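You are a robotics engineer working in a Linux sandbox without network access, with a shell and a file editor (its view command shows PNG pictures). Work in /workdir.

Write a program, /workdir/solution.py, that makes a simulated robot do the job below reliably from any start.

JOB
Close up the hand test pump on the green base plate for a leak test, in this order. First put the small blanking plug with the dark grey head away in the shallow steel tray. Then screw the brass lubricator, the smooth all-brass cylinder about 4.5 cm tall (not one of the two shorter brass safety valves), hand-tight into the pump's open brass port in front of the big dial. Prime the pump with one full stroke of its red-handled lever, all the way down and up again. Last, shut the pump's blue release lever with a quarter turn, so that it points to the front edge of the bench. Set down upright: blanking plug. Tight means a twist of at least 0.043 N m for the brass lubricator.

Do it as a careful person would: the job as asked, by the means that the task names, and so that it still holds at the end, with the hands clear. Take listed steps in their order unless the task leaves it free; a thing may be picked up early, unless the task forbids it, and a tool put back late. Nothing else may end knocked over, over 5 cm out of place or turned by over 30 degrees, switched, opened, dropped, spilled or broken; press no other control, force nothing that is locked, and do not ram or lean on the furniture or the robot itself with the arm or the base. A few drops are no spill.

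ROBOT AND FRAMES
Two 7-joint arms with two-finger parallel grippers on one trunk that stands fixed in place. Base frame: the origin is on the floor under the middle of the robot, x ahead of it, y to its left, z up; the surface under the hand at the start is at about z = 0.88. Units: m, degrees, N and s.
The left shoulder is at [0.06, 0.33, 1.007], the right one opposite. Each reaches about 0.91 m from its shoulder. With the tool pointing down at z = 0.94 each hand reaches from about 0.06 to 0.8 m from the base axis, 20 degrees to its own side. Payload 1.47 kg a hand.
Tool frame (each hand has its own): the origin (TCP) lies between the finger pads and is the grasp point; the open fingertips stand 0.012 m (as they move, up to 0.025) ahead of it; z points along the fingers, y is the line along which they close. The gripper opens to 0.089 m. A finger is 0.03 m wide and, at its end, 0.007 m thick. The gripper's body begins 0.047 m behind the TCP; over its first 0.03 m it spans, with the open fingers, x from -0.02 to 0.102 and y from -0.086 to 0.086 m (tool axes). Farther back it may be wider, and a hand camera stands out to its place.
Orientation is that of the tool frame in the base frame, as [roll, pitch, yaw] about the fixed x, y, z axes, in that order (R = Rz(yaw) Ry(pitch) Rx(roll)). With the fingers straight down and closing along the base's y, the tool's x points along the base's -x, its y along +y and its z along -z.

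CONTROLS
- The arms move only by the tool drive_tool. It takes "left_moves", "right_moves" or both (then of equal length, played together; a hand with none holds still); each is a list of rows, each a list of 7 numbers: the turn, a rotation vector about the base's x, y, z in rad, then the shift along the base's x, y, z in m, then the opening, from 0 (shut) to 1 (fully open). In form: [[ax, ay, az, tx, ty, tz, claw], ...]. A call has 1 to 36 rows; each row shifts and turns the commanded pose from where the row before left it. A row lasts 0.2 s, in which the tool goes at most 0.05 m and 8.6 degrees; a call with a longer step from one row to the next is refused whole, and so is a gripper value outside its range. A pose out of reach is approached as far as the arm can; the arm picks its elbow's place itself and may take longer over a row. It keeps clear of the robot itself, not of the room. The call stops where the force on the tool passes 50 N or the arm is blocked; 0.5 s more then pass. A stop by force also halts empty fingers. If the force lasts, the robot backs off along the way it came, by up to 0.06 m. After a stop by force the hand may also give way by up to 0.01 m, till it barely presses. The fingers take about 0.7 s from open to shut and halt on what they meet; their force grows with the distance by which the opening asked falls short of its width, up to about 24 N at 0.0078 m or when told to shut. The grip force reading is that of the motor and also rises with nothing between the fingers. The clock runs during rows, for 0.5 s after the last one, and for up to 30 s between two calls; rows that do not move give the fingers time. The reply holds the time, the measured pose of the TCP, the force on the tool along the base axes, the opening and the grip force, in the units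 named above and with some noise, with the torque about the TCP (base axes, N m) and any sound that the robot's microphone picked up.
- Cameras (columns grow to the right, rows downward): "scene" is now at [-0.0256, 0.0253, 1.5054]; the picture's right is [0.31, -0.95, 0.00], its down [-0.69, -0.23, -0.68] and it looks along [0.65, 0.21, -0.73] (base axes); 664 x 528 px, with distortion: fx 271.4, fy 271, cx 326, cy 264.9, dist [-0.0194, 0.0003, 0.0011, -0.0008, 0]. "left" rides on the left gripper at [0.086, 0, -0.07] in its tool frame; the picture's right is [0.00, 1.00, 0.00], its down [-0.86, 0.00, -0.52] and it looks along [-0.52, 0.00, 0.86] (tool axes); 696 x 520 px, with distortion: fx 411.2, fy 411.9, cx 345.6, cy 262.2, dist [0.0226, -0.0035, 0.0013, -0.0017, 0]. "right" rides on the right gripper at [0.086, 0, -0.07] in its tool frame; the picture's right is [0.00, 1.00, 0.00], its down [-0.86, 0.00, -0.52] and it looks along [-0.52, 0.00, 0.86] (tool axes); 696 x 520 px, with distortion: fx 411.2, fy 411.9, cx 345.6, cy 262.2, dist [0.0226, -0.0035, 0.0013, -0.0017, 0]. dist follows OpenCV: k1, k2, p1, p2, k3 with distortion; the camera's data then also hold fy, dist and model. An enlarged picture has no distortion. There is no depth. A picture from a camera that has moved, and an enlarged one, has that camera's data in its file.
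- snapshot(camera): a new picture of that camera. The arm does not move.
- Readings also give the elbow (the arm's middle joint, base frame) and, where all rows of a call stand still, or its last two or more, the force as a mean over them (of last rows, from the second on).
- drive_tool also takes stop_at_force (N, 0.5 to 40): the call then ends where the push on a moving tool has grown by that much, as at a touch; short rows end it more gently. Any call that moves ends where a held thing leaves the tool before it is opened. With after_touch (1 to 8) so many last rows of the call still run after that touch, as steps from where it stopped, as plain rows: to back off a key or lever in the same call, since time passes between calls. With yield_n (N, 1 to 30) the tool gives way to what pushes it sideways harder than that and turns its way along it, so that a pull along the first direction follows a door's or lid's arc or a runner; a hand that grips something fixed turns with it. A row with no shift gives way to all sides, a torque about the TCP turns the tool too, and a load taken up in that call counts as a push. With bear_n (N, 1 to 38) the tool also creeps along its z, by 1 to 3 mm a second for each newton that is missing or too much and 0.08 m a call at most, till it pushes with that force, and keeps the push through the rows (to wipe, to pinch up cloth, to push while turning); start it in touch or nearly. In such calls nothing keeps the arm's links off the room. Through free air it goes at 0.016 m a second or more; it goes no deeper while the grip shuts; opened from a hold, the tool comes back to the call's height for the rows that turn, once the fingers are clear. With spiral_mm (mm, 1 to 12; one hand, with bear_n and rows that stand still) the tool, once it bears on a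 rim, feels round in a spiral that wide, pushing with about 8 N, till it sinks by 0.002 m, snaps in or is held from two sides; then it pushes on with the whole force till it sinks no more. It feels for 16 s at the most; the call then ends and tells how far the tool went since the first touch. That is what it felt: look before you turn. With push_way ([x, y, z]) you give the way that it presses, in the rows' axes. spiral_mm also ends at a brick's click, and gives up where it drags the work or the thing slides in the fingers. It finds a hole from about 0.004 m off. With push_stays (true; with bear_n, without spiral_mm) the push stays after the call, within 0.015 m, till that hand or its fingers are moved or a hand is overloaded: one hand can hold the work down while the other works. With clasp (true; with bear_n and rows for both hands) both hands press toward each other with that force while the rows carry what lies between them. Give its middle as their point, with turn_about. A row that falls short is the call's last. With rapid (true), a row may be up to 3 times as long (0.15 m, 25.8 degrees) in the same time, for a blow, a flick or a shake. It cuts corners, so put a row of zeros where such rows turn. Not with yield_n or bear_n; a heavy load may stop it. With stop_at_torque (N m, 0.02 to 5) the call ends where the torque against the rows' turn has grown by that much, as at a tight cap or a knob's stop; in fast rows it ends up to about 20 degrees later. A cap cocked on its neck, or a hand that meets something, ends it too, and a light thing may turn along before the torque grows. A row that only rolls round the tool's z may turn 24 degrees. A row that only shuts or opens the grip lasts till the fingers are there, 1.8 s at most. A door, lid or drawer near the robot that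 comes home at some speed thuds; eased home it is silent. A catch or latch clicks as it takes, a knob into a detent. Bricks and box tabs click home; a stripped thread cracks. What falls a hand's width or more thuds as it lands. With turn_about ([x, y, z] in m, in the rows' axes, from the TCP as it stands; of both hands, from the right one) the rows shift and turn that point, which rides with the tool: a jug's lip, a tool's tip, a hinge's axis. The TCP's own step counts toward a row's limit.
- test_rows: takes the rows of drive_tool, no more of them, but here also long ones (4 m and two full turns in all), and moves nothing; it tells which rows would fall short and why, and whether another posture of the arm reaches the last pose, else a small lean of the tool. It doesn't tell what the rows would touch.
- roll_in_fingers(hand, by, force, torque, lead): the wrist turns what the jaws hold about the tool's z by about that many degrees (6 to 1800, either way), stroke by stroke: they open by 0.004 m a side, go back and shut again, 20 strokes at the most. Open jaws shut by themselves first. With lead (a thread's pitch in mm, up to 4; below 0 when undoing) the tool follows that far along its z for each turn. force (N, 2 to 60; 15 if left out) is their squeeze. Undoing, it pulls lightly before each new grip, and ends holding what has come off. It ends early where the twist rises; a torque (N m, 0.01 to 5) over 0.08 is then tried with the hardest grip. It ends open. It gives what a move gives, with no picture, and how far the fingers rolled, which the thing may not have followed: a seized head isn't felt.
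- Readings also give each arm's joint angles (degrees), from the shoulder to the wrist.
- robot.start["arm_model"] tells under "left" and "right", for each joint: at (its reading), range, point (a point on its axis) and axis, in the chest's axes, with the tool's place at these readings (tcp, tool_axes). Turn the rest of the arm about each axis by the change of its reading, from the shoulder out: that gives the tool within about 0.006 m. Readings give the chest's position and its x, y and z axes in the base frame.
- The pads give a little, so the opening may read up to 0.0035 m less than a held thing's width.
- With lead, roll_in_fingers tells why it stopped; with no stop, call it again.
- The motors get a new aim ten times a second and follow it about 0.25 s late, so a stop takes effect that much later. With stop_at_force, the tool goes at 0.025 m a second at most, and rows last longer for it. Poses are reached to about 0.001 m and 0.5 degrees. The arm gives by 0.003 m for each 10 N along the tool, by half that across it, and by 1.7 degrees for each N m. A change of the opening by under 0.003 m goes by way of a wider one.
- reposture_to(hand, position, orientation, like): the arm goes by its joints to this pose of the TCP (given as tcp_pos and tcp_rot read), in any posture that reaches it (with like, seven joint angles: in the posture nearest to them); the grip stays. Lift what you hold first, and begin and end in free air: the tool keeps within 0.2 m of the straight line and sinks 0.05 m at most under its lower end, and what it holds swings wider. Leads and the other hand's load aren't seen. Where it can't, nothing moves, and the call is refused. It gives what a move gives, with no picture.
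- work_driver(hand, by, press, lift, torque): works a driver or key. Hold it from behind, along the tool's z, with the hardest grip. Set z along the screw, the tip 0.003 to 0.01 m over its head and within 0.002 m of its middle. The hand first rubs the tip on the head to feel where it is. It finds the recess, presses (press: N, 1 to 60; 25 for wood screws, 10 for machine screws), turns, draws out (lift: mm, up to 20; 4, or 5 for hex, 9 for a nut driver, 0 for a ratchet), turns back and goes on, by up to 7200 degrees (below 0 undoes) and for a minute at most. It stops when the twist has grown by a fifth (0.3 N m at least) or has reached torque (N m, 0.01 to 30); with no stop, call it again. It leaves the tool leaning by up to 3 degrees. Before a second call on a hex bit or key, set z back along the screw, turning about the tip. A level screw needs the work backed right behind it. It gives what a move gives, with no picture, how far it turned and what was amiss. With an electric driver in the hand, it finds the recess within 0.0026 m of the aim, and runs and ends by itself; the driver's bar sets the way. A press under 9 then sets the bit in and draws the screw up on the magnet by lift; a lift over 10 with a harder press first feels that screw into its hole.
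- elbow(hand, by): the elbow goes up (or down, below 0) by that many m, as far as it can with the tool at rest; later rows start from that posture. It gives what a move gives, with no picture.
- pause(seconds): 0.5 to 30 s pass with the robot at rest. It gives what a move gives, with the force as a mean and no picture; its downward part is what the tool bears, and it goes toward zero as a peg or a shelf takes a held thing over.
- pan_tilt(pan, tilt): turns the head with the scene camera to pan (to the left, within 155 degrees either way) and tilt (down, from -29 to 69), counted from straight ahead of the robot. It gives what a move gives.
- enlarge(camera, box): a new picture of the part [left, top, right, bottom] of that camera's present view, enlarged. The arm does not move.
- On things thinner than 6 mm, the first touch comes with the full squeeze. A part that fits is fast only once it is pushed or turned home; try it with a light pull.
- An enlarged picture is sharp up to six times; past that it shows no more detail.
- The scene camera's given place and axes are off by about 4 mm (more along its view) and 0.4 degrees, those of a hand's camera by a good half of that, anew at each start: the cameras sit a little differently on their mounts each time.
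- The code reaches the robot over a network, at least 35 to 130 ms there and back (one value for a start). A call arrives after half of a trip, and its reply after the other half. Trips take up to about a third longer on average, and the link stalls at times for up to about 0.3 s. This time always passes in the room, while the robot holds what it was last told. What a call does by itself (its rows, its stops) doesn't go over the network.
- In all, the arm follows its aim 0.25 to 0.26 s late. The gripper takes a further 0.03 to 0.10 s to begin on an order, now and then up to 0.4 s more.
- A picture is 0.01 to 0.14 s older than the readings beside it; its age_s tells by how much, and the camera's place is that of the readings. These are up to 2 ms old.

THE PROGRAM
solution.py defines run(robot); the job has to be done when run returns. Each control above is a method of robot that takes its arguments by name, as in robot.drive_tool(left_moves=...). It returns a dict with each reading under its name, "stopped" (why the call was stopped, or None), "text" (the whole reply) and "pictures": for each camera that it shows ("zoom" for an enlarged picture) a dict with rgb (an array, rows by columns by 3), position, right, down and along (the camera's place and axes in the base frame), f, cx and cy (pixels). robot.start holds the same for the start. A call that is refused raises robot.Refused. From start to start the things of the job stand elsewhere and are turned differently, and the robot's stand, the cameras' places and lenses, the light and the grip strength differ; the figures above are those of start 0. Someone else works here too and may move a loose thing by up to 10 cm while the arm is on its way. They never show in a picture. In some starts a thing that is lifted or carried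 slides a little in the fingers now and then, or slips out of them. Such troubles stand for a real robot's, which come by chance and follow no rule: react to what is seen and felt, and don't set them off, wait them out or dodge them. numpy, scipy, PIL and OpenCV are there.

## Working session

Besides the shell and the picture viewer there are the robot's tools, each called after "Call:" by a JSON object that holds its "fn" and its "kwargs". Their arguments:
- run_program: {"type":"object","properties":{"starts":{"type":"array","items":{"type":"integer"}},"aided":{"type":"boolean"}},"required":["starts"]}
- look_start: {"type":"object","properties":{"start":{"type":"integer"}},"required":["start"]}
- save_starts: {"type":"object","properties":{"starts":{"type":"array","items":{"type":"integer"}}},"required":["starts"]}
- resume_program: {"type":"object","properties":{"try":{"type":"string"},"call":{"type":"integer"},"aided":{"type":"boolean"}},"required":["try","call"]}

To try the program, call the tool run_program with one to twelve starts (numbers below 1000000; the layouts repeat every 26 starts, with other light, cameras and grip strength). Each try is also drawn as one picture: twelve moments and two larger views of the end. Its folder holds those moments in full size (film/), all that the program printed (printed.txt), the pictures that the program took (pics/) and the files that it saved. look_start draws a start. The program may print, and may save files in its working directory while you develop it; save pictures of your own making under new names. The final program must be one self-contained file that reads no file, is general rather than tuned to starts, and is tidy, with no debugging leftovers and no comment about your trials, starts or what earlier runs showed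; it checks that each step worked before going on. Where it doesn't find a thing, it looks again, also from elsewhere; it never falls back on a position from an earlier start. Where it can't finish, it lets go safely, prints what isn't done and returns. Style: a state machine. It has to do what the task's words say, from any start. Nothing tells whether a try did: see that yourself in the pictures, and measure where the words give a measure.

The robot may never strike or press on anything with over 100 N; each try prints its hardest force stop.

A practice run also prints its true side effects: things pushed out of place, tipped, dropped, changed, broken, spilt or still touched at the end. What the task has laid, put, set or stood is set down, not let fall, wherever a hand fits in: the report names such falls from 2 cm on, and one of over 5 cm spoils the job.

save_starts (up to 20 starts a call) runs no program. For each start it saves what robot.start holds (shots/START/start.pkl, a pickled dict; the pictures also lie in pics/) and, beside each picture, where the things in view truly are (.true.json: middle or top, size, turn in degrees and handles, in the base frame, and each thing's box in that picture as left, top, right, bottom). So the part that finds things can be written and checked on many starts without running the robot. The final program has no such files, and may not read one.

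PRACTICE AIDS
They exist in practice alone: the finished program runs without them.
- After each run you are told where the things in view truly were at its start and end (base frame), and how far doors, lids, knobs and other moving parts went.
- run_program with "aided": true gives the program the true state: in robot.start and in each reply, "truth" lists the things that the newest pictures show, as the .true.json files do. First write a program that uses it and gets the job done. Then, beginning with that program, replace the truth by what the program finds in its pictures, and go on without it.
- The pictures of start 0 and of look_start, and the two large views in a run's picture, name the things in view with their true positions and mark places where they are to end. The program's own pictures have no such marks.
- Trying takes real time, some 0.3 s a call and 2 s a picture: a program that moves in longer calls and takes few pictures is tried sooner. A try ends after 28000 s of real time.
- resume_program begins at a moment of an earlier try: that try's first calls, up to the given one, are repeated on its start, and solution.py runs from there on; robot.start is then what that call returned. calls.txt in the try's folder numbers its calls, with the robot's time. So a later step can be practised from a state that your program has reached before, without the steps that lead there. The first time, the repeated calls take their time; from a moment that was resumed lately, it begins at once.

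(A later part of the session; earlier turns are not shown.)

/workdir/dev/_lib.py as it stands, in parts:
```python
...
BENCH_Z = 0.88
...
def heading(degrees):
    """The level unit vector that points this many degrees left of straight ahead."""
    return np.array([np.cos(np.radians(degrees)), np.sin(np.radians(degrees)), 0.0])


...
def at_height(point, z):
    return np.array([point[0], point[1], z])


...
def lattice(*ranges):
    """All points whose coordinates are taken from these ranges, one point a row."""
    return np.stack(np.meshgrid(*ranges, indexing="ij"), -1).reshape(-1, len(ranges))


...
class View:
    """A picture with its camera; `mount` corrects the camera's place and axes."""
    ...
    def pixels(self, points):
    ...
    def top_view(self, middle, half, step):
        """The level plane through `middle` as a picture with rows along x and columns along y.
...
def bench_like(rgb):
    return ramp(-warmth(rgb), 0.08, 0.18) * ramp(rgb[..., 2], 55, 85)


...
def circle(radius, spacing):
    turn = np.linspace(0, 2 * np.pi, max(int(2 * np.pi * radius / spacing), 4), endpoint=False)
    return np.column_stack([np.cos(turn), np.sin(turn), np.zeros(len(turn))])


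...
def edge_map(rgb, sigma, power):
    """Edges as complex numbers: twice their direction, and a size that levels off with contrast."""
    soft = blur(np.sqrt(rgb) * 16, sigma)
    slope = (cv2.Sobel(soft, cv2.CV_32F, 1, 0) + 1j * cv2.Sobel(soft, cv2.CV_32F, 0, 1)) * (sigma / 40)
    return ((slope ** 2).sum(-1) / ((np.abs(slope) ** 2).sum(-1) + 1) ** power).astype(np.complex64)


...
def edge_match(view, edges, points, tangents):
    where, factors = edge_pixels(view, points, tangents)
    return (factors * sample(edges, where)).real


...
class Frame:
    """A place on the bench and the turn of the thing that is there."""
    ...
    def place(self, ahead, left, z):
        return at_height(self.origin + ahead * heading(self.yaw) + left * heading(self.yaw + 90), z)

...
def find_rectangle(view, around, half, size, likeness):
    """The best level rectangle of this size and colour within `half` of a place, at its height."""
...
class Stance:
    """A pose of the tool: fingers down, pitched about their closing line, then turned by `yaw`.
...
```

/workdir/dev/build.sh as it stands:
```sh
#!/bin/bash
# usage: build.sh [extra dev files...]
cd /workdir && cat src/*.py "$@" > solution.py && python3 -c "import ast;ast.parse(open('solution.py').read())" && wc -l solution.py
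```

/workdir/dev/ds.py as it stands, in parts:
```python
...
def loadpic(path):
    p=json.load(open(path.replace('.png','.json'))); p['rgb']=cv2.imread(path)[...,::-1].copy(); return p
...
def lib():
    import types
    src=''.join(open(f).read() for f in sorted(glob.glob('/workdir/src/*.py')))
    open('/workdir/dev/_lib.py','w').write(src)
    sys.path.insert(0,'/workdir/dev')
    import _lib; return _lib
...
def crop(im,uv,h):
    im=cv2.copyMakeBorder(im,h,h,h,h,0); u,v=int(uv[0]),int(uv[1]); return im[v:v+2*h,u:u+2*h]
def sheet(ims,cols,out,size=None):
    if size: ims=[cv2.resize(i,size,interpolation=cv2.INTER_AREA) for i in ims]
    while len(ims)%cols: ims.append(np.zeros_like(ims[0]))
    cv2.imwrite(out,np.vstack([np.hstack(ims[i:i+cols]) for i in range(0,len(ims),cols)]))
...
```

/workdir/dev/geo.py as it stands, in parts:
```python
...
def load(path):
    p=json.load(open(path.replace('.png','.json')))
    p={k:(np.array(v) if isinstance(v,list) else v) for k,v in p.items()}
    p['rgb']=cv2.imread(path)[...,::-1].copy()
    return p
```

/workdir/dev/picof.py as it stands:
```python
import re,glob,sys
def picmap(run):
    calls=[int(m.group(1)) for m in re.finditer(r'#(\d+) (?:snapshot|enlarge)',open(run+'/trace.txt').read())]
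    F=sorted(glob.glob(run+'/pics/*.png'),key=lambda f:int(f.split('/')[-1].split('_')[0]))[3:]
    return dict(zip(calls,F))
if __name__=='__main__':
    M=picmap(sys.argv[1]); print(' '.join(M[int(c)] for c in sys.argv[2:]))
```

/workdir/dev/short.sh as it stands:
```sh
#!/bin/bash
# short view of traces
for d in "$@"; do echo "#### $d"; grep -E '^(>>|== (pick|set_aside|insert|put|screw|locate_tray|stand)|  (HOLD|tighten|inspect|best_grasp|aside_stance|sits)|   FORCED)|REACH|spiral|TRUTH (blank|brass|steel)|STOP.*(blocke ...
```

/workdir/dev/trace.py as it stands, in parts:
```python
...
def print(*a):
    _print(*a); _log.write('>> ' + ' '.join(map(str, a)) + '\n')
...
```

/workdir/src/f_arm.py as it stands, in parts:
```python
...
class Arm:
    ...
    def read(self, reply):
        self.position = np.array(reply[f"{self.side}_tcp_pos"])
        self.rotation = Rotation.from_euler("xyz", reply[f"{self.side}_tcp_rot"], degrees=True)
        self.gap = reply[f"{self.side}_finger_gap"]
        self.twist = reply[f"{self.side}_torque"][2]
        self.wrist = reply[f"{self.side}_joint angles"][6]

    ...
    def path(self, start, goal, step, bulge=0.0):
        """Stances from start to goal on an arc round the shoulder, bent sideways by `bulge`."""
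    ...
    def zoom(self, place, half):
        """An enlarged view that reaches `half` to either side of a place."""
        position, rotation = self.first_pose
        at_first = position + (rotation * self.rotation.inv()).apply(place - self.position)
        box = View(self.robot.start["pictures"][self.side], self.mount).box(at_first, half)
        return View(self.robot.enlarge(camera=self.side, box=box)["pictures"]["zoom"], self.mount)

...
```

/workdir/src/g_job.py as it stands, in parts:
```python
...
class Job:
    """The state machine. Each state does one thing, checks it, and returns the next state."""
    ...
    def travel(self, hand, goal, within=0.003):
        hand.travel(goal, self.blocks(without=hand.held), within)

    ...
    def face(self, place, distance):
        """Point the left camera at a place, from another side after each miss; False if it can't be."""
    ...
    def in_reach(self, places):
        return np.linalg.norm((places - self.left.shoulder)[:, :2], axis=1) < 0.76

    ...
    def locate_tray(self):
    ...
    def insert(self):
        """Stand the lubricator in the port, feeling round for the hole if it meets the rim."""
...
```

View /workdir/view/a.png

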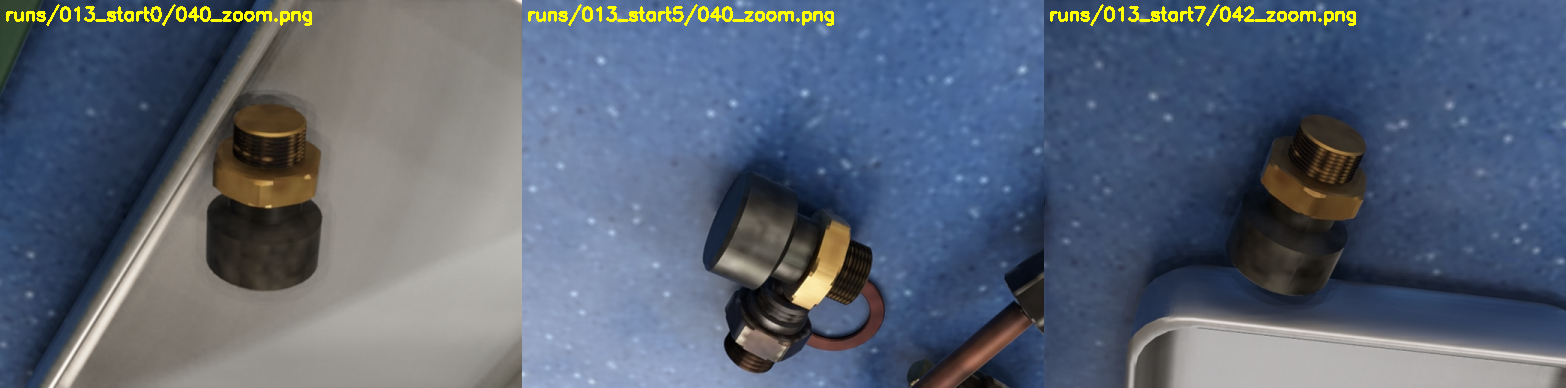

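```bash
cd /workdir; dev/short.sh runs/013_start8 | tail -n +6 | grep -v -E 'aside_stance|HOLD' | head -40; dev/short.sh runs/013_start4 | tail -n +6 | grep -E '>>|FORCED|inspect|best_grasp|REACH|STOP|, 90$'; grep -B3 'did not get' runs/013_start4/trace.txt | cut -c1-330
```

```text
inspect -> Pose([0.3159, 0.1969, 0.88] t0 h0 s0.84)
== pick  call 18 t 35
best_grasp -> Grasp(St([0.3159, 0.1969, 0.92] y18 p0.0) w0.022)
TRUTH plug ([0.333, 0.185, 0.896], 1
TRUTH plug ([0.368, 0.16, 0.895], 0
>> Setback: the plug was not where the fingers expected it.
inspect -> None
inspect -> Pose([0.3678, 0.1596, 0.88] t0 h0 s0.82)
== pick  call 31 t 54
best_grasp -> Grasp(St([0.3678, 0.1596, 0.92] y16 p0.0) w0.022)
== put_in_tray  call 37 t 64
TRUTH plug ([0.461, 0.153, 0.937], 0
FORCED DROP at 10/13 [0.46  0.153 0.962]
TRUTH plug ([0.497, 0.123, 0.895], 90
>> Setback: the plug slipped out of the fingers.
inspect -> Pose([0.4828, 0.1309, 0.8935] t89 h-29 s0.66)
== pick  call 44 t 78
best_grasp -> Grasp(St([0.51, 0.116, 0.9154] y151 p-34.4) w0.022)
== set_aside  call 53 t 96
TRUTH plug ([0.381, 0.055, 0.935], 6
TRUTH plug ([0.372, 0.055, 0.931], 1
TRUTH plug ([0.372, 0.055, 0.902], 1
TRUTH plug ([0.372, 0.055, 0.896], 1
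inspect -> Pose([0.3715, 0.0554, 0.88] t0 h0 s0.84)
== pick  call 66 t 128
best_grasp -> Grasp(St([0.3715, 0.0554, 0.92] y4 p0.0) w0.022)
== put_in_tray  call 73 t 139
TRUTH plug ([0.486, 0.154, 0.938], 0
TRUTH plug ([0.487, 0.154, 0.934], 0
TRUTH plug ([0.487, 0.154, 0.905], 0
TRUTH plug ([0.487, 0.153, 0.9], 0
== locate_tray  call 81 t 158
inspect -> Pose([0.4875, 0.1539, 0.883] t0 h0 s0.81)
>> Done: plug stood in the tray.
inspect -> Pose([0.4819, 0.0001, 0.88] t0 h0 s0.68)
== pick  call 90 t 170
best_grasp -> Grasp(St([0.4819, 0.0001, 0.922] y7 p0.0) w0.024)
== insert  call 96 t 181
TRUTH lub ([0.569, -0.029, 0.941], 0
FORCED DROP at 10/13 [ 0.569 -0.029  0.961]
inspect -> Pose([0.3715, 0.3182, 0.88] t0 h0 s0.79)
best_grasp -> Grasp(St([0.3715, 0.3182, 0.92] y43 p0.0) w0.022)
FORCED DROP at 20/27 [0.595 0.271 0.959]
TRUTH plug ([0.586, 0.29, 0.891], 90
>> Setback: the plug slipped out of the fingers.
inspect -> Pose([0.5719, 0.2952, 0.8907] t89 h-17 s0.61)
best_grasp -> Grasp(St([0.5958, 0.2878, 0.9081] y-17 p0.0) w0.022)
TRUTH plug ([0.535, 0.203, 0.891], 90
>> Setback: the plug slipped out of the fingers.
TRUTH plug ([0.538, 0.195, 0.891], 90
inspect -> Pose([0.5243, 0.1893, 0.8904] t88 h21 s0.68)
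best_grasp -> Grasp(St([0.5533, 0.2003, 0.9124] y201 p-34.3) w0.022)
TRUTH plug ([0.578, 0.207, 0.891], 90
>> Setback: the plug slipped out of the fingers.
inspect -> Pose([0.5872, 0.2192, 0.891] t90 h-124 s0.70)
best_grasp -> Grasp(St([0.5662, 0.188, 0.9096] y-124 p55.0) w0.022)
inspect -> Pose([0.495, 0.2141, 0.88] t0 h0 s0.81)
best_grasp -> Grasp(St([0.495, 0.2141, 0.92] y30 p0.0) w0.022)
inspect -> Pose([0.6738, 0.2462, 0.883] t0 h0 s0.74)
>> Done: plug stood in the tray.
inspect -> Pose([0.4866, 0.0501, 0.88] t0 h0 s0.69)
best_grasp -> Grasp(St([0.4866, 0.0501, 0.922] y12 p0.0) w0.024)
FORCED DROP at 11/13 [0.583 0.019 0.962]
>> Setback: the lubricator slipped out of the fingers.
inspect -> None
inspect -> None
inspect -> None
TRUTH lub ([0.221, 0.321, 0.892], 90
inspect -> Pose([0.2364, 0.337, 0.8923] t91 h-134 s0.69)
best_grasp -> Grasp(St([0.212, 0.312, 0.9122] y46 p-35.0) w0.024)
#133 l n25  p[0.2992, 0.2704, 0.9623] r[179.0, -38.6, -149.7] g0.0242 F[1.0, 0.4, -0.2] J[98, -93, -66, 132, -34, 112, -83] el1.01 STOP stopped in row
>> Setback: the left hand did not get to its place.
#134 l n5  p[0.3121, 0.2635, 0.9523] r[177.9, -50.4, -151.5] g0.0242 F[-0.3, 0.1, -1.7] J[102, -90, -74, 124, -28, 111, -89] el1.02 STOP stopped in ro
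>> Setback: the left hand did not get to its place.
inspect -> Pose([0.3027, 0.2406, 0.88] t0 h0 s0.74)
best_grasp -> Grasp(St([0.3027, 0.2406, 0.922] y25 p0.0) w0.024)
>> Setback: the lubricator slipped out of the fingers.
inspect -> Pose([0.3019, 0.2374, 0.88] t0 h0 s0.73)
best_grasp -> Grasp(St([0.3019, 0.2374, 0.922] y24 p0.0) w0.024)
>> Setback: the lubricator slipped out of the fingers.
inspect -> Pose([0.3012, 0.2375, 0.88] t0 h0 s0.74)
best_grasp -> Grasp(St([0.3012, 0.2375, 0.922] y24 p0.0) w0.024)
TRUTH lub ([0.47, 0.091, 0.892], 90
>> Setback: the lubricator slipped out of the fingers.
TRUTH lub ([0.473, 0.091, 0.892], 90
inspect -> Pose([0.4749, 0.1131, 0.8919] t90 h-95 s0.69)
best_grasp -> Grasp(St([0.4721, 0.0783, 0.9121] y85 p-34.9) w0.024)
inspect -> Pose([0.4259, 0.136, 0.88] t0 h0 s0.72)
best_grasp -> Grasp(St([0.4259, 0.136, 0.922] y17 p0.0) w0.024)
>> Done: lubricator screwed in hand-tight.
  aside_stance -> St([0.314, 0.2539, 0.9147] y25 p55.4)
      #133 l n25  p[0.2992, 0.2704, 0.9623] r[179.0, -38.6, -149.7] g0.0242 F[1.0, 0.4, -0.2] J[98, -93, -66, 132, -34, 112, -83] el1.01 STOP stopped in row 22 (left hand): the arm was blocked (forearm on something ou  
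    TRUTH brass lubricator ([0.284, 0.262, 0.945], 16, None)
>> Setback: the left hand did not get to its place.
--
  aside_stance -> St([0.314, 0.2539, 0.9147] y25 p55.4)
      #134 l n5  p[0.3121, 0.2635, 0.9523] r[177.9, -50.4, -151.5] g0.0242 F[-0.3, 0.1, -1.7] J[102, -90, -74, 124, -28, 111, -89] el1.02 STOP stopped in row 5 (left hand): the arm was blocked (forearm on something out  
    TRUTH brass lubricator ([0.294, 0.255, 0.938], 5, None)
>> Setback: the left hand did not get to its place.
```

```bash
cd /workdir; grep -E '#13[0-9] ' runs/013_start4/trace.txt | cut -c1-240; grep -E '^13[3-6]|^ *13[3-6] ' runs/013_start4/calls.txt | cut -c1-300;  dev/short.sh runs/013_start8 | tail -n 22 | grep -v -E 'aside_stance|HOLD'; sed -n '/FORCED DROP at 11/,/== pick/p' runs/013_start4/trace.txt | cut -c1-200 | grep -v '      #'
```

```text
      #130 l n1  p[0.212, 0.3121, 0.913] r[-179.8, 35.1, -134.0] g0.0400 F[0.0, 0.0, -0.1] J[106, -93, -25, 176, -46, 126, -38] el1.04   
    #131 enlarge {'camera': 'left', 'box': [221, 242, 483, 438]}
      #132 l n6  p[0.212, 0.3121, 0.913] r[-179.8, 35.1, -134.0] g0.0242 F[1.0, -0.1, -0.2] J[106, -93, -25, 176, -46, 126, -38] el1.04   
      #133 l n25  p[0.2992, 0.2704, 0.9623] r[179.0, -38.6, -149.7] g0.0242 F[1.0, 0.4, -0.2] J[98, -93, -66, 132, -34, 112, -83] el1.01 STOP stopped in row 22 (left hand): the arm was blocked (forearm on something ou  
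      #134 l n5  p[0.3121, 0.2635, 0.9523] r[177.9, -50.4, -151.5] g0.0242 F[-0.3, 0.1, -1.7] J[102, -90, -74, 124, -28, 111, -89] el1.02 STOP stopped in row 5 (left hand): the arm was blocked (forearm on something out  
      #135 l n3  p[0.3194, 0.2483, 0.949] r[-179.8, -55.4, -155.7] g0.0242 F[-0.1, -0.1, 0.0] J[106, -91, -77, 121, -27, 111, -91] el1.01   
    #136 enlarge {'camera': 'left', 'box': [217, 235, 488, 438]}
      #137 l n2  p[0.3195, 0.2488, 0.9495] r[-179.6, -54.6, -155.9] g0.0242 F[-0.1, 0.0, 0.3] J[106, -91, -77, 122, -27, 111, -91] el1.01   
      #138 l n10 {'stop_at_force': 2.5} p[0.32, 0.2486, 0.9217] r[-179.7, -54.4, -155.9] g0.0242 F[0.2, 0.2, -0.9] J[105, -92, -80, 123, -31, 110, -93] el1.01   
      #139 l n15 {'stop_at_force': 2.5} p[0.3202, 0.2487, 0.9156] r[179.8, -53.8, -155.6] g0.0242 F[0.9, 0.4, -1.1] J[105, -92, -81, 123, -32, 109, -93] el1.01 STOP stopped in row 11 (left hand): the force on the tool changed by as much as 
133 305.8 s drive_tool
134 308.4 s drive_tool
135 309.8 s drive_tool
136 310.0 s enlarge
TRUTH lub ([0.37, 0.029, 0.942], 5
TRUTH lub ([0.365, 0.035, 0.937], 0
TRUTH lub ([0.365, 0.036, 0.91], 0
TRUTH lub ([0.365, 0.035, 0.903], 0
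inspect -> Pose([0.3647, 0.035, 0.88] t0 h0 s0.69)
== pick  call 123 t 244
best_grasp -> Grasp(St([0.3647, 0.035, 0.922] y1 p0.0) w0.024)
== insert  call 129 t 255
TRUTH lub ([0.595, -0.036, 0.942], 0
TRUTH lub ([0.595, -0.036, 0.937], 1
TRUTH lub ([0.595, -0.036, 0.939], 0
TRUTH lub ([0.595, -0.036, 0.93], 0
#137 l n3 {'bear_n': 5, 'spiral_mm': 6, 'push_way': [0, 0, -1]} p[0.5937, -0.0352, 0.9448] r[-179.9, 0.4, -174.6] g0.0238 F[0.6, -0.5, 0.6] J[28, 37, 
TRUTH lub ([0.595, -0.035, 0.925], 0
== screw (quick) call 138
sits_in_port -> True
>> Done: lubricator screwed in hand-tight.
== stand_down  call 142 t 281
   FORCED DROP at 11/13 [0.583 0.019 0.962]
>> Setback: the lubricator slipped out of the fingers.
== find_part  call 111 t 248
    #114 snapshot {'camera': 'left'}
  spot -> [Pose([0.5861, 0.0169, 0.925] t180 h-180 s0.50), Pose([0.5852, 0.017, 0.88] t0 h0 s0.49), Pose([0.5879, -0.158, 0.925] t180 h-180 s0.34)]
    #117 enlarge {'camera': 'left', 'box': [239, 178, 464, 346]}
  spot -> [Pose([0.5848, 0.031, 0.925] t180 h-180 s0.41), Pose([0.5829, 0.0329, 0.88] t0 h0 s0.34), Pose([0.6128, -0.0102, 0.892] t90 h126 s0.30)]
  refine -> Pose([0.585, 0.0305, 0.9244] t175 h113 s0.35)
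  with_colours -> Pose([0.585, 0.0305, 0.9244] t175 h113 s0.35)
  refine -> Pose([0.5833, 0.0329, 0.8789] t2 h-62 s0.30)
  with_colours -> Pose([0.5833, 0.0329, 0.8789] t2 h-62 s0.30)
  refine -> Pose([0.6136, -0.0123, 0.8886] t86 h124 s0.31)
  with_colours -> Pose([0.6136, -0.0123, 0.8886] t86 h124 s0.28)
  inspect -> None
    #119 enlarge {'camera': 'left', 'box': [240, 178, 465, 346]}
  spot -> [Pose([0.584, 0.0312, 0.925] t180 h-180 s0.43), Pose([0.5831, 0.0327, 0.88] t0 h0 s0.34), Pose([0.6128, -0.0096, 0.892] t90 h126 s0.30)]
  refine -> Pose([0.5841, 0.0312, 0.925] t175 h112 s0.35)
  with_colours -> Pose([0.5841, 0.0312, 0.925] t175 h112 s0.35)
  refine -> Pose([0.5809, 0.0343, 0.8798] t4 h-48 s0.30)
  with_colours -> Pose([0.5809, 0.0343, 0.8798] t4 h-48 s0.30)
  refine -> Pose([0.6131, -0.0115, 0.8888] t85 h123 s0.31)
  with_colours -> Pose([0.6131, -0.0115, 0.8888] t85 h123 s0.27)
  inspect -> None
    #121 enlarge {'camera': 'left', 'box': [240, 179, 465, 347]}
  spot -> [Pose([0.5752, 0.0123, 0.892] t90 h180 s0.36), Pose([0.5476, 0.0242, 0.925] t180 h-180 s0.34), Pose([0.5475, 0.0163, 0.88] t0 h0 s0.30)]
  refine -> Pose([0.5752, 0.0101, 0.8851] t89 h-180 s0.48)
  with_colours -> Pose([0.5752, 0.0101, 0.8851] t89 h-180 s0.38)
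  refine -> Pose([0.5442, 0.0285, 0.9322] t171 h-48 s0.24)
  with_colours -> Pose([0.5442, 0.0285, 0.9322] t171 h-48 s0.24)
  refine -> Pose([0.5471, 0.0153, 0.8798] t3 h74 s0.18)
  with_colours -> Pose([0.5471, 0.0153, 0.8798] t3 h74 s0.18)
  inspect -> None
    TRUTH brass lubricator ([0.221, 0.321, 0.892], 90, None)
    #123 enlarge {'camera': 'scene', 'box': [29, 162, 328, 400]}
  spot -> [Pose([0.2342, 0.3373, 0.892] t90 h-132 s0.61), Pose([0.2087, 0.3087, 0.88] t0 h0 s0.56), Pose([0.2027, 0.3022, 0.925] t180 h-180 s0.46)]
    #125 enlarge {'camera': 'left', 'box': [236, 183, 460, 350]}
  spot -> [Pose([0.2351, 0.3378, 0.892] t90 h-132 s0.61), Pose([0.2091, 0.3091, 0.88] t0 h0 s0.54), Pose([0.2052, 0.3056, 0.925] t180 h-180 s0.49)]
  refine -> Pose([0.2371, 0.3377, 0.8908] t91 h-134 s0.76)
  with_colours -> Pose([0.2371, 0.3377, 0.8908] t91 h-134 s0.69)
  refine -> Pose([0.2105, 0.3094, 0.8792] t2 h113 s0.47)
  with_colours -> Pose([0.2105, 0.3094, 0.8792] t2 h113 s0.45)
  refine -> Pose([0.2026, 0.3054, 0.9265] t169 h-20 s0.40)
  with_colours -> Pose([0.2026, 0.3054, 0.9265] t169 h-20 s0.36)
  inspect -> Pose([0.2364, 0.337, 0.8923] t91 h-134 s0.69)
== pick  call 125 t 286
```

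View /workdir/runs/013_start4/film.png

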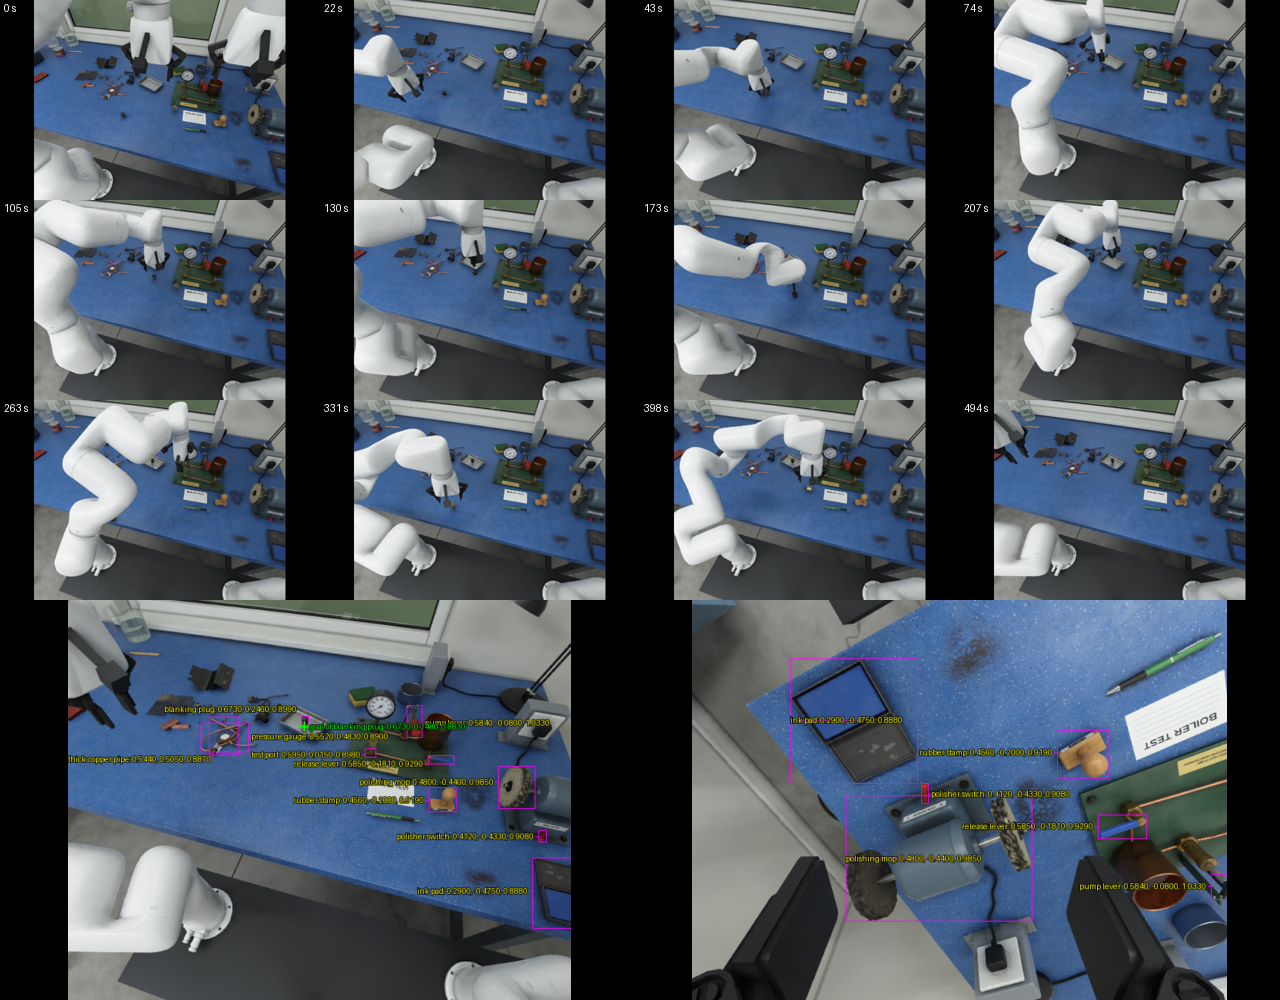

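```bash
cd /workdir; cat dev/ds.py; python3 - <<'E'
import pickle,glob,re,numpy as np
s=pickle.load(open(sorted(glob.glob('shots/*/start.pkl'))[0],'rb'))
print(s['arm_model']['left'])
E
cat > dev/sweep.py <<'E'

# ======================= development: sweep of close views
def _sweep(self):
    hand = self.left
    self.misses = int(_time.time()) % 3
    for x, y in lattice(np.arange(0.40, 0.82, 0.07), np.arange(-0.14, 0.8, 0.07)):
        p = np.array([x, y, 0.898])
        img, seen, _ = self.scene.top_view(at_height(p, BENCH_Z), 0.035, 0.004)
        if bench_like(img).mean() > 0.85 or not self.in_reach(p[None])[0]: continue
        try:
            if self.face(p, 0.18): hand.zoom(p, 0.05)
        except Setback as e: print(e)
    self.misses = 0
    self.travel(hand, Stance(np.array([0.23, 0.36, 1.0]), 50))
    self.travel(hand, Stance(np.array([0.25, 0.31, 0.97]), 46, -35))
    for k in range(2):
        o = self.robot.elbow(hand='left', by=0.3); print(o['text'][:900])
        self.travel(hand, Stance(np.array([0.32, 0.25, 0.99]), 25, 55))
    self.travel(hand, Stance(np.array([0.7, 0.3, 1.1]), 25))
    o = self.robot.drive_tool(left_moves=[[0,0,0,0.03,0,0,1]]*6); print(o['text'][:1200], list(o))
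    o = self.robot.drive_tool(left_moves=[[0,0,0,-0.03,0,0,1]]*6); print(o['left_tcp_pos'])
    hand.read(o); hand.aim = hand.position, hand.rotation
    self.agenda.clear()
Job.find_part = _sweep
E
dev/build.sh dev/trace.py dev/sweep.py
```

```text
import json,glob,numpy as np,cv2,sys,os
def loadpic(path):
    p=json.load(open(path.replace('.png','.json'))); p['rgb']=cv2.imread(path)[...,::-1].copy(); return p
def dataset(run):
    L=[l for l in json.load(open(run+'/log.json')) if 'tag' in l]
    F=sorted(glob.glob(run+'/pics/*.png'))[3:]
    assert len(L)==len(F),(len(L),len(F))
    for l,f in zip(L,F): l['file']=f
    return L
def lib():
    import types
    src=''.join(open(f).read() for f in sorted(glob.glob('/workdir/src/*.py')))
    open('/workdir/dev/_lib.py','w').write(src)
    sys.path.insert(0,'/workdir/dev')
    import _lib; return _lib
def draw(S,view,shape,pose,scale=1,col=(0,255,0),im=None):
    if im is None: im=cv2.resize(np.ascontiguousarray(view.rgb[...,::-1]).astype(np.uint8),None,fx=scale,fy=scale,interpolation=cv2.INTER_CUBIC)
    pts,t=shape.outline(shape.frame(pose,view.eye)[1],0.0012); ax=shape.frame(pose,view.eye)[0]
    for u,v in (view.pixels(pose.foot+pts@ax)+.5)*scale-.5: cv2.circle(im,(int(u*16),int(v*16)),14,col,-1,cv2.LINE_AA,4)
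    return im
def crop(im,uv,h):
    im=cv2.copyMakeBorder(im,h,h,h,h,0); u,v=int(uv[0]),int(uv[1]); return im[v:v+2*h,u:u+2*h]
def sheet(ims,cols,out,size=None):
    if size: ims=[cv2.resize(i,size,interpolation=cv2.INTER_AREA) for i in ims]
    while len(ims)%cols: ims.append(np.zeros_like(ims[0]))
    cv2.imwrite(out,np.vstack([np.hstack(ims[i:i+cols]) for i in range(0,len(ims),cols)]))
def mount_of(S,run):
    f=run+'/mount.npy'
    if not os.path.exists(f):
        L=dataset(run); sv=[loadpic(l['file']) for l in L if l['tag'] in('survey','survey2','tray') or l['tag'].startswith('hover ')]
        np.save(f,S.fit_mount([sv[3]]+sv[:3]+sv[4:]))
    return np.load(f)
{'at': [45.02, -15.73, -11.87, 81.36, -3.5, 114.01, -147.85], 'range': [[-175.0, 175.0], [-116.0, 118.0], [-175.0, 175.0], [-3.0, 181.0], [-175.0, 175.0], [-95.0, 178.0], [-175.0, 175.0]], 'point': [[0.06, 0.33, 0.0], [0.06, 0.33, 0.0], [0.0039, 0.3862, 0.282], [0.0465, 0.3588, 0.296], [0.2872, 0.213, 0.506], [0.2872, 0.213, 0.506], [0.3515, 0.1726, 0.409]], 'axis': [[0.0, 0.0, -1.0], [0.7074, 0.7069, 0.0], [0.1916, -0.1917, -0.9626], [0.5523, 0.8318, -0.0557], [-0.7733, 0.4863, -0.4068], [0.5323, 0.8466, 0.0], [0.0, 0.0, 1.0]], 'slides': [False, False, False, False, False, False, False], 'tcp': [0.3515, 0.1726, 0.2592], 'tool_axes': [[-1.0, 0.0002, 0.0], [0.0002, 1.0, 0.0], [0.0, 0.0, -1.0]]}
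1528 solution.py
```

Call:
{"fn": "run_program", "kwargs": {"starts": [2,7], "aided": true}}

```text
start 2: the program ran to its end; ended at 101 s after 56 calls; force stops 0; side effects: none; picture: runs/014_start2/film.png
truly, at the start (base frame, m): blanking plug middle [0.242, 0.4, 0.895], turned 144.0 degrees; steel parts tray top [0.584, 0.233, 0.883], turned 44.0 degrees; test port middle [0.595, 0.015, 0.898], turned -90.0 degrees; pump lever middle [0.584, -0.08, 1.033], turned to -0.0 degrees (shut 0.0, open 30.0); release lever middle [0.585, -0.181, 0.929], turned to 90.0 degrees (shut 0.0, open 90.0); rubber stamp middle [0.37, -0.111, 0.919], turned -80.0 degrees; pen middle [0.3, 0.009, 0.885], turned -85.0 degrees; index card middle [0.385, 0.024, 0.88], turned -87.0 degrees; brass lubricator middle [0.4, 0.139, 0.902], turned -90.0 degrees
truly, at the end (base frame, m): blanking plug middle [0.242, 0.4, 0.895], turned 144.0 degrees; steel parts tray top [0.584, 0.233, 0.883], turned 44.0 degrees; test port middle [0.595, 0.015, 0.898], turned -90.0 degrees; pump lever middle [0.584, -0.08, 1.033], turned to -0.0 degrees (shut 0.0, open 30.0); release lever middle [0.585, -0.181, 0.929], turned to 90.0 degrees (shut 0.0, open 90.0); polishing mop middle [0.48, -0.44, 0.985], turned to 0.0 degrees (shut 0.0, open 360.0); polisher switch middle [0.412, -0.433, 0.908], turned to 0.0 degrees (shut 0.0, open 50.0); ink pad middle [0.29, -0.475, 0.888], turned -90.0 degrees; rubber stamp middle [0.37, -0.111, 0.919], turned -80.0 degrees
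truly, parts that move: pump lever turns from 0 (shut) to 30 (open) degrees: -0 at the start, -0 to -0 on the way, -0 at the end; release lever turns from 0 (shut) to 90 (open) degrees: 90 at the start, 90 to 90 on the way, 90 at the end; polishing mop turns from 0 (shut) to 360 (open) degrees: 0 at the start, 0 to 0 on the way, 0 at the end; polisher switch turns from 0 (shut) to 50 (open) degrees: 0 at the start, 0 to 0 on the way, 0 at the end; gauge needle turns from 0 (shut) to 272 (open) degrees: -0 at the start, -0 to -0 on the way, -0 at the end; pump ram slides from -1 (shut) to 20 (open) mm: 0 at the start, 0 to 0 on the way, 0 at the end; valve lever turns from 0 (shut) to 60 (open) degrees: -0 at the start, -0 to -0 on the way, -0 at the end; blowdown spindle turns from 0 (shut) to 720 (open) degrees: 0 at the start, 0 to 0 on the way, 0 at the end
Stopping: row 1 steps farther than a row can; nothing moved.
Not done: blanking plug stood in the tray.
Not done: lubricator screwed in hand-tight.
Not done: pump primed with one full stroke.
Not done: release lever shut.
Not done: blanking plug seen in the tray at the end.
calls 55 t 100.9

start 7: the program ran to its end; ended at 57 s after 34 calls; force stops 0; side effects: none; picture: runs/014_start7/film.png
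truly, at the start (base frame, m): blanking plug middle [0.244, 0.133, 0.895], turned 59.0 degrees; steel parts tray top [0.606, 0.111, 0.883], turned -82.0 degrees; test port middle [0.595, -0.035, 0.898], turned -90.0 degrees; pump lever middle [0.584, -0.13, 1.033], turned to -0.0 degrees (shut 0.0, open 30.0); release lever middle [0.585, -0.231, 0.929], turned to 90.0 degrees (shut 0.0, open 90.0); rubber stamp middle [0.418, -0.25, 0.919], turned -80.0 degrees; brass lubricator middle [0.448, 0.0, 0.902], turned -90.0 degrees; pen middle [0.348, -0.13, 0.885], turned -85.0 degrees; index card middle [0.433, -0.115, 0.88], turned -87.0 degrees; polishing mop middle [0.48, -0.49, 0.985], turned to 0.0 degrees (shut 0.0, open 360.0)
truly, at the end (base frame, m): blanking plug middle [0.244, 0.133, 0.895], turned 59.0 degrees; steel parts tray top [0.606, 0.111, 0.883], turned -82.0 degrees; test port middle [0.595, -0.035, 0.898], turned -90.0 degrees; pump lever middle [0.584, -0.13, 1.033], turned to -0.0 degrees (shut 0.0, open 30.0); release lever middle [0.585, -0.231, 0.929], turned to 90.0 degrees (shut 0.0, open 90.0); index card middle [0.433, -0.115, 0.88], turned -87.0 degrees; brass lubricator middle [0.448, 0.0, 0.902], turned -90.0 degrees; gauge needle middle [0.689, -0.027, 0.984], turned to -0.0 degrees (shut 0.0, open 272.0); pump ram middle [0.695, -0.13, 0.96], slid to 0.0 (shut -0.001, open 0.02); rubber stamp middle [0.418, -0.25, 0.919], turned -80.0 degrees; pen middle [0.348, -0.13, 0.885], turned -85.0 degrees; steel parts tray middle [0.606, 0.111, 0.891], turned 8.0 degrees; polishing mop middle [0.48, -0.49, 0.985], turned to 0.0 degrees (shut 0.0, open 360.0); polisher switch middle [0.412, -0.483, 0.908], turned to 0.0 degrees (shut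 0.0, open 50.0); ink pad middle [0.29, -0.525, 0.888], turned -90.0 degrees
truly, parts that move: pump lever turns from 0 (shut) to 30 (open) degrees: -0 at the start, -0 to -0 on the way, -0 at the end; release lever turns from 0 (shut) to 90 (open) degrees: 90 at the start, 90 to 90 on the way, 90 at the end; polishing mop turns from 0 (shut) to 360 (open) degrees: 0 at the start, 0 to 0 on the way, 0 at the end; polisher switch turns from 0 (shut) to 50 (open) degrees: 0 at the start, 0 to 0 on the way, 0 at the end; valve lever turns from 0 (shut) to 60 (open) degrees: -0 at the start, -0 to -0 on the way, -0 at the end; gauge needle turns from 0 (shut) to 272 (open) degrees: -0 at the start, -0 to -0 on the way, -0 at the end; pump ram slides from -1 (shut) to 20 (open) mm: 0 at the start, 0 to 0 on the way, 0 at the end
Stopping: row 1 steps farther than a row can; nothing moved.
Not done: blanking plug stood in the tray.
Not done: lubricator screwed in hand-tight.
Not done: pump primed with one full stroke.
Not done: release lever shut.
Not done: blanking plug seen in the tray at the end.
calls 33 t 57.0
```

```bash
cd /workdir; tail -14 runs/014_start2/trace.txt | cut -c1-300; tail -14 runs/014_start7/trace.txt | cut -c1-300 | head -7
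```

```text
    #49 enlarge {'camera': 'left', 'box': [237, 172, 463, 341]}
      #50 l n4  p[0.5403, 0.6929, 0.982] r[179.9, 0.1, -97.5] g0.0886 F[-0.4, -0.1, 0.2] J[-7, 32, -42, 79, 21, 77, -147] el1.24   
    #51 enlarge {'camera': 'left', 'box': [241, 172, 467, 341]}
      #52 l n30  p[0.4798, -0.1501, 1.0758] r[179.9, 15.2, -175.6] g0.0886 F[0.8, 0.5, 0.1] J[67, 28, -20, 66, -3, 78, -126] el1.24   
    #53 enlarge {'camera': 'left', 'box': [285, 210, 412, 305]}
      #54 l n36  p[0.4929, -0.132, 1.1097] r[-179.7, 15.0, -143.4] g0.0886 F[-0.9, 0.0, 0.3] J[60, 46, -23, 30, 1, 104, -99] el1.18   ['REACH row 6 (row 6: the arm is stretched; short by 0.003 m and 5.0 degrees)']
>> Stopping: row 1 steps farther than a row can; nothing moved.
== stand_down  call 54 t 96
      #55 l n21  p[0.1683, 0.2996, 1.2956] r[164.9, 17.8, -11.5] g0.0886 F[-0.5, -0.1, -0.6] J[42, -38, -20, 88, 11, 140, 26] el1.27   
>> Not done: blanking plug stood in the tray.
>> Not done: lubricator screwed in hand-tight.
>> Not done: pump primed with one full stroke.
>> Not done: release lever shut.
>> Not done: blanking plug seen in the tray at the end.
    #27 enlarge {'camera': 'left', 'box': [226, 169, 453, 338]}
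      #28 l n14  p[0.4683, 0.4178, 0.9825] r[179.9, 0.2, -122.8] g0.0891 F[0.2, -0.7, -0.7] J[17, -12, -27, 126, -6, 65, -130] el1.30   
    #29 enlarge {'camera': 'left', 'box': [235, 165, 465, 336]}
      #30 l n29  p[0.4851, -0.1385, 1.0067] r[179.9, 14.8, -179.4] g0.0891 F[0.7, 0.7, 0.4] J[48, 24, 4, 82, -15, 66, -122] el1.25   
    #31 enlarge {'camera': 'left', 'box': [252, 186, 439, 325]}
      #32 l n36  p[0.4932, -0.1195, 1.1092] r[179.9, 15.0, -136.4] g0.0891 F[-0.2, 0.1, -0.3] J[53, 47, -4, 25, -13, 109, -90] el1.17   ['REACH row 10 (row 10: the arm is stretched; short by 0.003 m and 6.0 degrees)']
>> Stopping: row 1 steps farther than a row can; nothing moved.
```

```bash
cd /workdir; cat > dev/t_tray.py <<'E'
import sys; sys.path.insert(0,'dev')
from ds import *
import re
from picof import picmap
S=lib()
def cases():
    for run in sorted(glob.glob('runs/01[1-9]_*')):
        T=open(run+'/trace.txt').read(); M=picmap(run)
        mount=eval(re.search(r'fit_mount -> (.*)',T).group(1))
        m=re.search(r'TRUTH steel parts tray \((\[.*?\])',T)
        c=re.search(r'== locate_tray.*?#(\d+) snapshot.*?find_tray -> Frame\((\[.*?\]) y([\d.-]+)',T,re.S)
        if m and c: yield run,S.View(loadpic(M[int(c.group(1))]),mount),np.array(eval(m.group(1))),S.Frame(np.array(eval(c.group(2))),float(c.group(3)))
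if __name__=='__main__':
    ims=[]
    for run,v,t,f in cases():
        print(run,np.round((f.origin-t)[:2]*1000,1),f.yaw)
        if len(ims)<4 and run[-1] in '1368':
            fr=S.Frame(t,f.yaw+90)
            im=cv2.resize(np.ascontiguousarray(v.rgb[...,::-1]).astype(np.uint8),None,fx=2.6,fy=2.6,interpolation=cv2.INTER_CUBIC)
            for (a,b,z,col) in [(.0485,.0735,.902,(0,255,0)),(.0485,.0735,.88,(0,0,255)),(.042,.066,.883,(255,0,255))]:
                for p in [(a*s,b*u) for s in(-1,1) for u in np.linspace(-1,1,7)]+[(a*u,b*s) for s in(-1,1) for u in np.linspace(-1,1,5)]:
                    q=(v.pixels(S.Frame(t,f.yaw).place(p[1],p[0],z))+.5)*2.6-.5; cv2.circle(im,(int(q[0]),int(q[1])),2,col,-1)
            ims.append(crop(im,v.pixels(t)*2.6,360)[60:-60])
    sheet(ims,2,'view/a.png')
E
python3 dev/t_tray.py
```

```text
runs/011_start0 [-4.2 -2.1] -1.8
runs/012_start1 [3.3 0. ] 102.0
runs/012_start10 [-2.5 -1. ] 171.6
runs/012_start3 [-2.6 -0.4] 145.5
runs/012_start6 [-4.7 -1.4] 70.8
runs/013_start0 [-4.9 -2.7] -0.7
runs/013_start2 [-3.7 -1.1] 134.4
runs/013_start4 [-0.5 -1.5] 69.7
runs/013_start5 [-2.9 -0.9] 152.9
runs/013_start7 [-4.4 -2.6] 7.0
runs/013_start8 [-5. -1.] 119.5
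runs/014_start2 [-3.6 -1.2] 134.4
runs/014_start7 [-4.1 -2.6] 7.3
```

View /workdir/view/a.png

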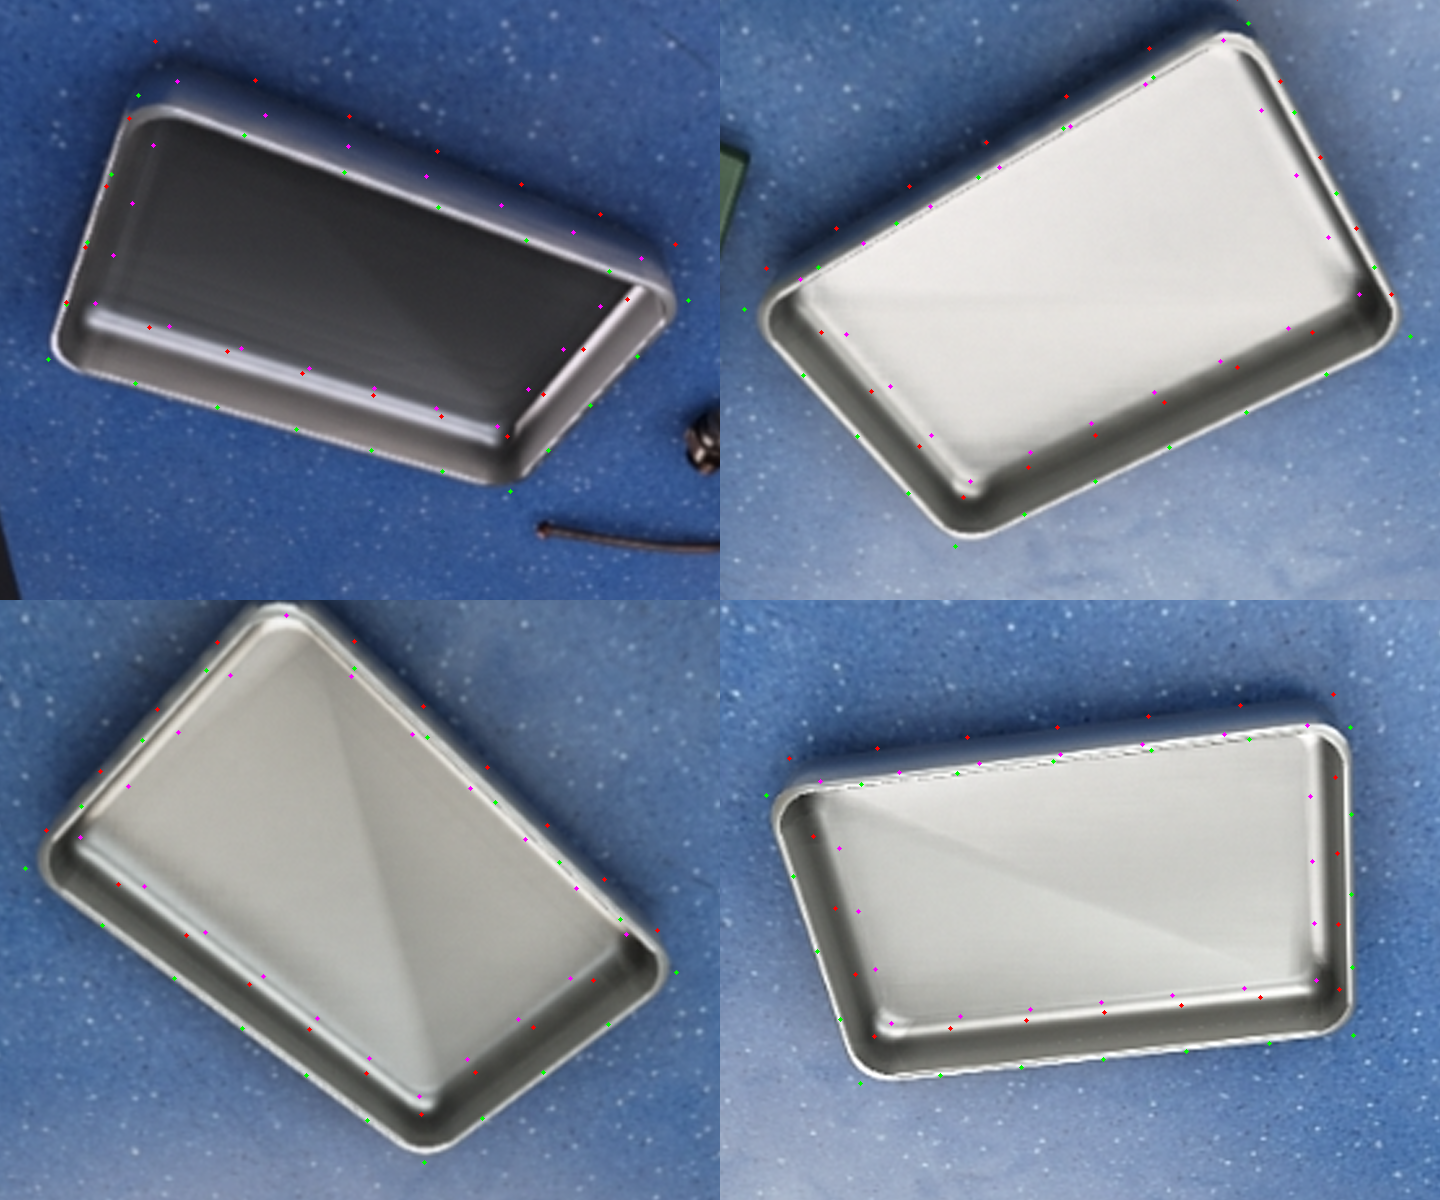

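```bash
cd /workdir; cat > dev/t_tray2.py <<'E'
import sys; sys.path.insert(0,'dev')
from t_tray import *
C=list(cases())
import itertools
def fine(v,f,z,sizes):
    t=np.linspace(-0.42,0.42,30)
    edges=S.edge_map(v.rgb,0.9,1.0)
    ring=np.concatenate([np.column_stack([t,0*t+side])[:,::o] for o in (1,-1) for side in (-.5,.5)])
    def score(fr):
        pts=np.concatenate([ring*s for s in sizes]); 
        P=np.column_stack([pts@np.array([S.heading(fr.yaw)[:2],S.heading(fr.yaw+90)[:2]])+fr.origin[:2],np.full(len(pts),z)])
        T=np.tile(np.repeat([S.heading(fr.yaw),S.heading(fr.yaw+90)],60,0),(len(sizes),1))
        return P,T
    P,T=score(f); sh=S.lattice(np.arange(-8,8.1,.5),np.arange(-8,8.1,.5),[0])*.001
    sc=S.edge_match(v,edges,P+sh[:,None],T).mean(1)
    return f.origin+sh[sc.argmax()],sc.max()
for z in (0.902,0.900,0.898):
  for o,w in ((0.149,0.004),(0.151,0.004),(0.151,0.006),(0.149,0.006),(0.147,0.004)):
    R=[fine(v,f,z,[np.array([o,o-.05]),np.array([o-w,o-.05-w])]) for run,v,t,f in C]
    e=np.array([(r[0]-c[2])[:2] for r,c in zip(R,C)])*1000
    print(z,o,w,'score %.2f'%np.mean([r[1] for r in R]),'mean',e.mean(0).round(1),'sd',e.std(0).round(1),'max',np.abs(e).max().round(1))
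for z in (0.902,0.9,0.898,0.896):
    e=np.array([(S.find_rectangle(v,S.at_height(t,z),0.1,S.TRAY_SIZE,S.grey_like).origin-t)[:2] for run,v,t,f in C])*1000
    print(z,'coarse',e.mean(0).round(1),e.std(0).round(1),np.abs(e).max().round(1))
E
python3 dev/t_tray2.py
```

```text
0.902 0.149 0.004 score 0.89 mean [-1.4 -1. ] sd [1.2 0.8] max 3.2
0.902 0.151 0.004 score 0.86 mean [-1.4 -1. ] sd [0.7 0.6] max 2.5
0.902 0.151 0.006 score 0.85 mean [-1.2 -0.8] sd [0.7 0.7] max 2.4
0.902 0.149 0.006 score 0.87 mean [-0.7 -0.5] sd [1.  0.8] max 3.5
0.902 0.147 0.004 score 0.85 mean [-1.7 -1.1] sd [1.1 0.9] max 3.7
0.9 0.149 0.004 score 0.88 mean [-0.6 -0.5] sd [1.3 0.9] max 2.8
0.9 0.151 0.004 score 0.87 mean [-0.1 -0.5] sd [1.  0.5] max 1.8
0.9 0.151 0.006 score 0.88 mean [ 0.5 -0.2] sd [0.9 0.7] max 1.8
0.9 0.149 0.006 score 0.83 mean [ 0.2 -0.3] sd [1.6 0.9] max 3.4
0.9 0.147 0.004 score 0.82 mean [ 0.2 -1.1] sd [1.4 1.9] max 3.6
0.898 0.149 0.004 score 0.85 mean [ 0.9 -0. ] sd [1.5 0.9] max 4.8
0.898 0.151 0.004 score 0.89 mean [0.9 0.2] sd [1.5 1. ] max 5.3
0.898 0.151 0.006 score 0.87 mean [1.7 0.7] sd [1.  0.8] max 3.3
0.898 0.149 0.006 score 0.81 mean [ 0.7 -0.7] sd [1.5 1.8] max 4.1
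0.898 0.147 0.004 score 0.79 mean [ 0.9 -0.7] sd [1.5 1.7] max 3.8
0.902 coarse [-3.  -1.5] [2.1 0.8] 5.1
0.9 coarse [-2.1 -0.8] [2.1 1.2] 4.8
0.898 coarse [-0.8 -0.5] [2.4 0.8] 7.4
0.896 coarse [0.  0.6] [2.9 1.7] 9.2
```

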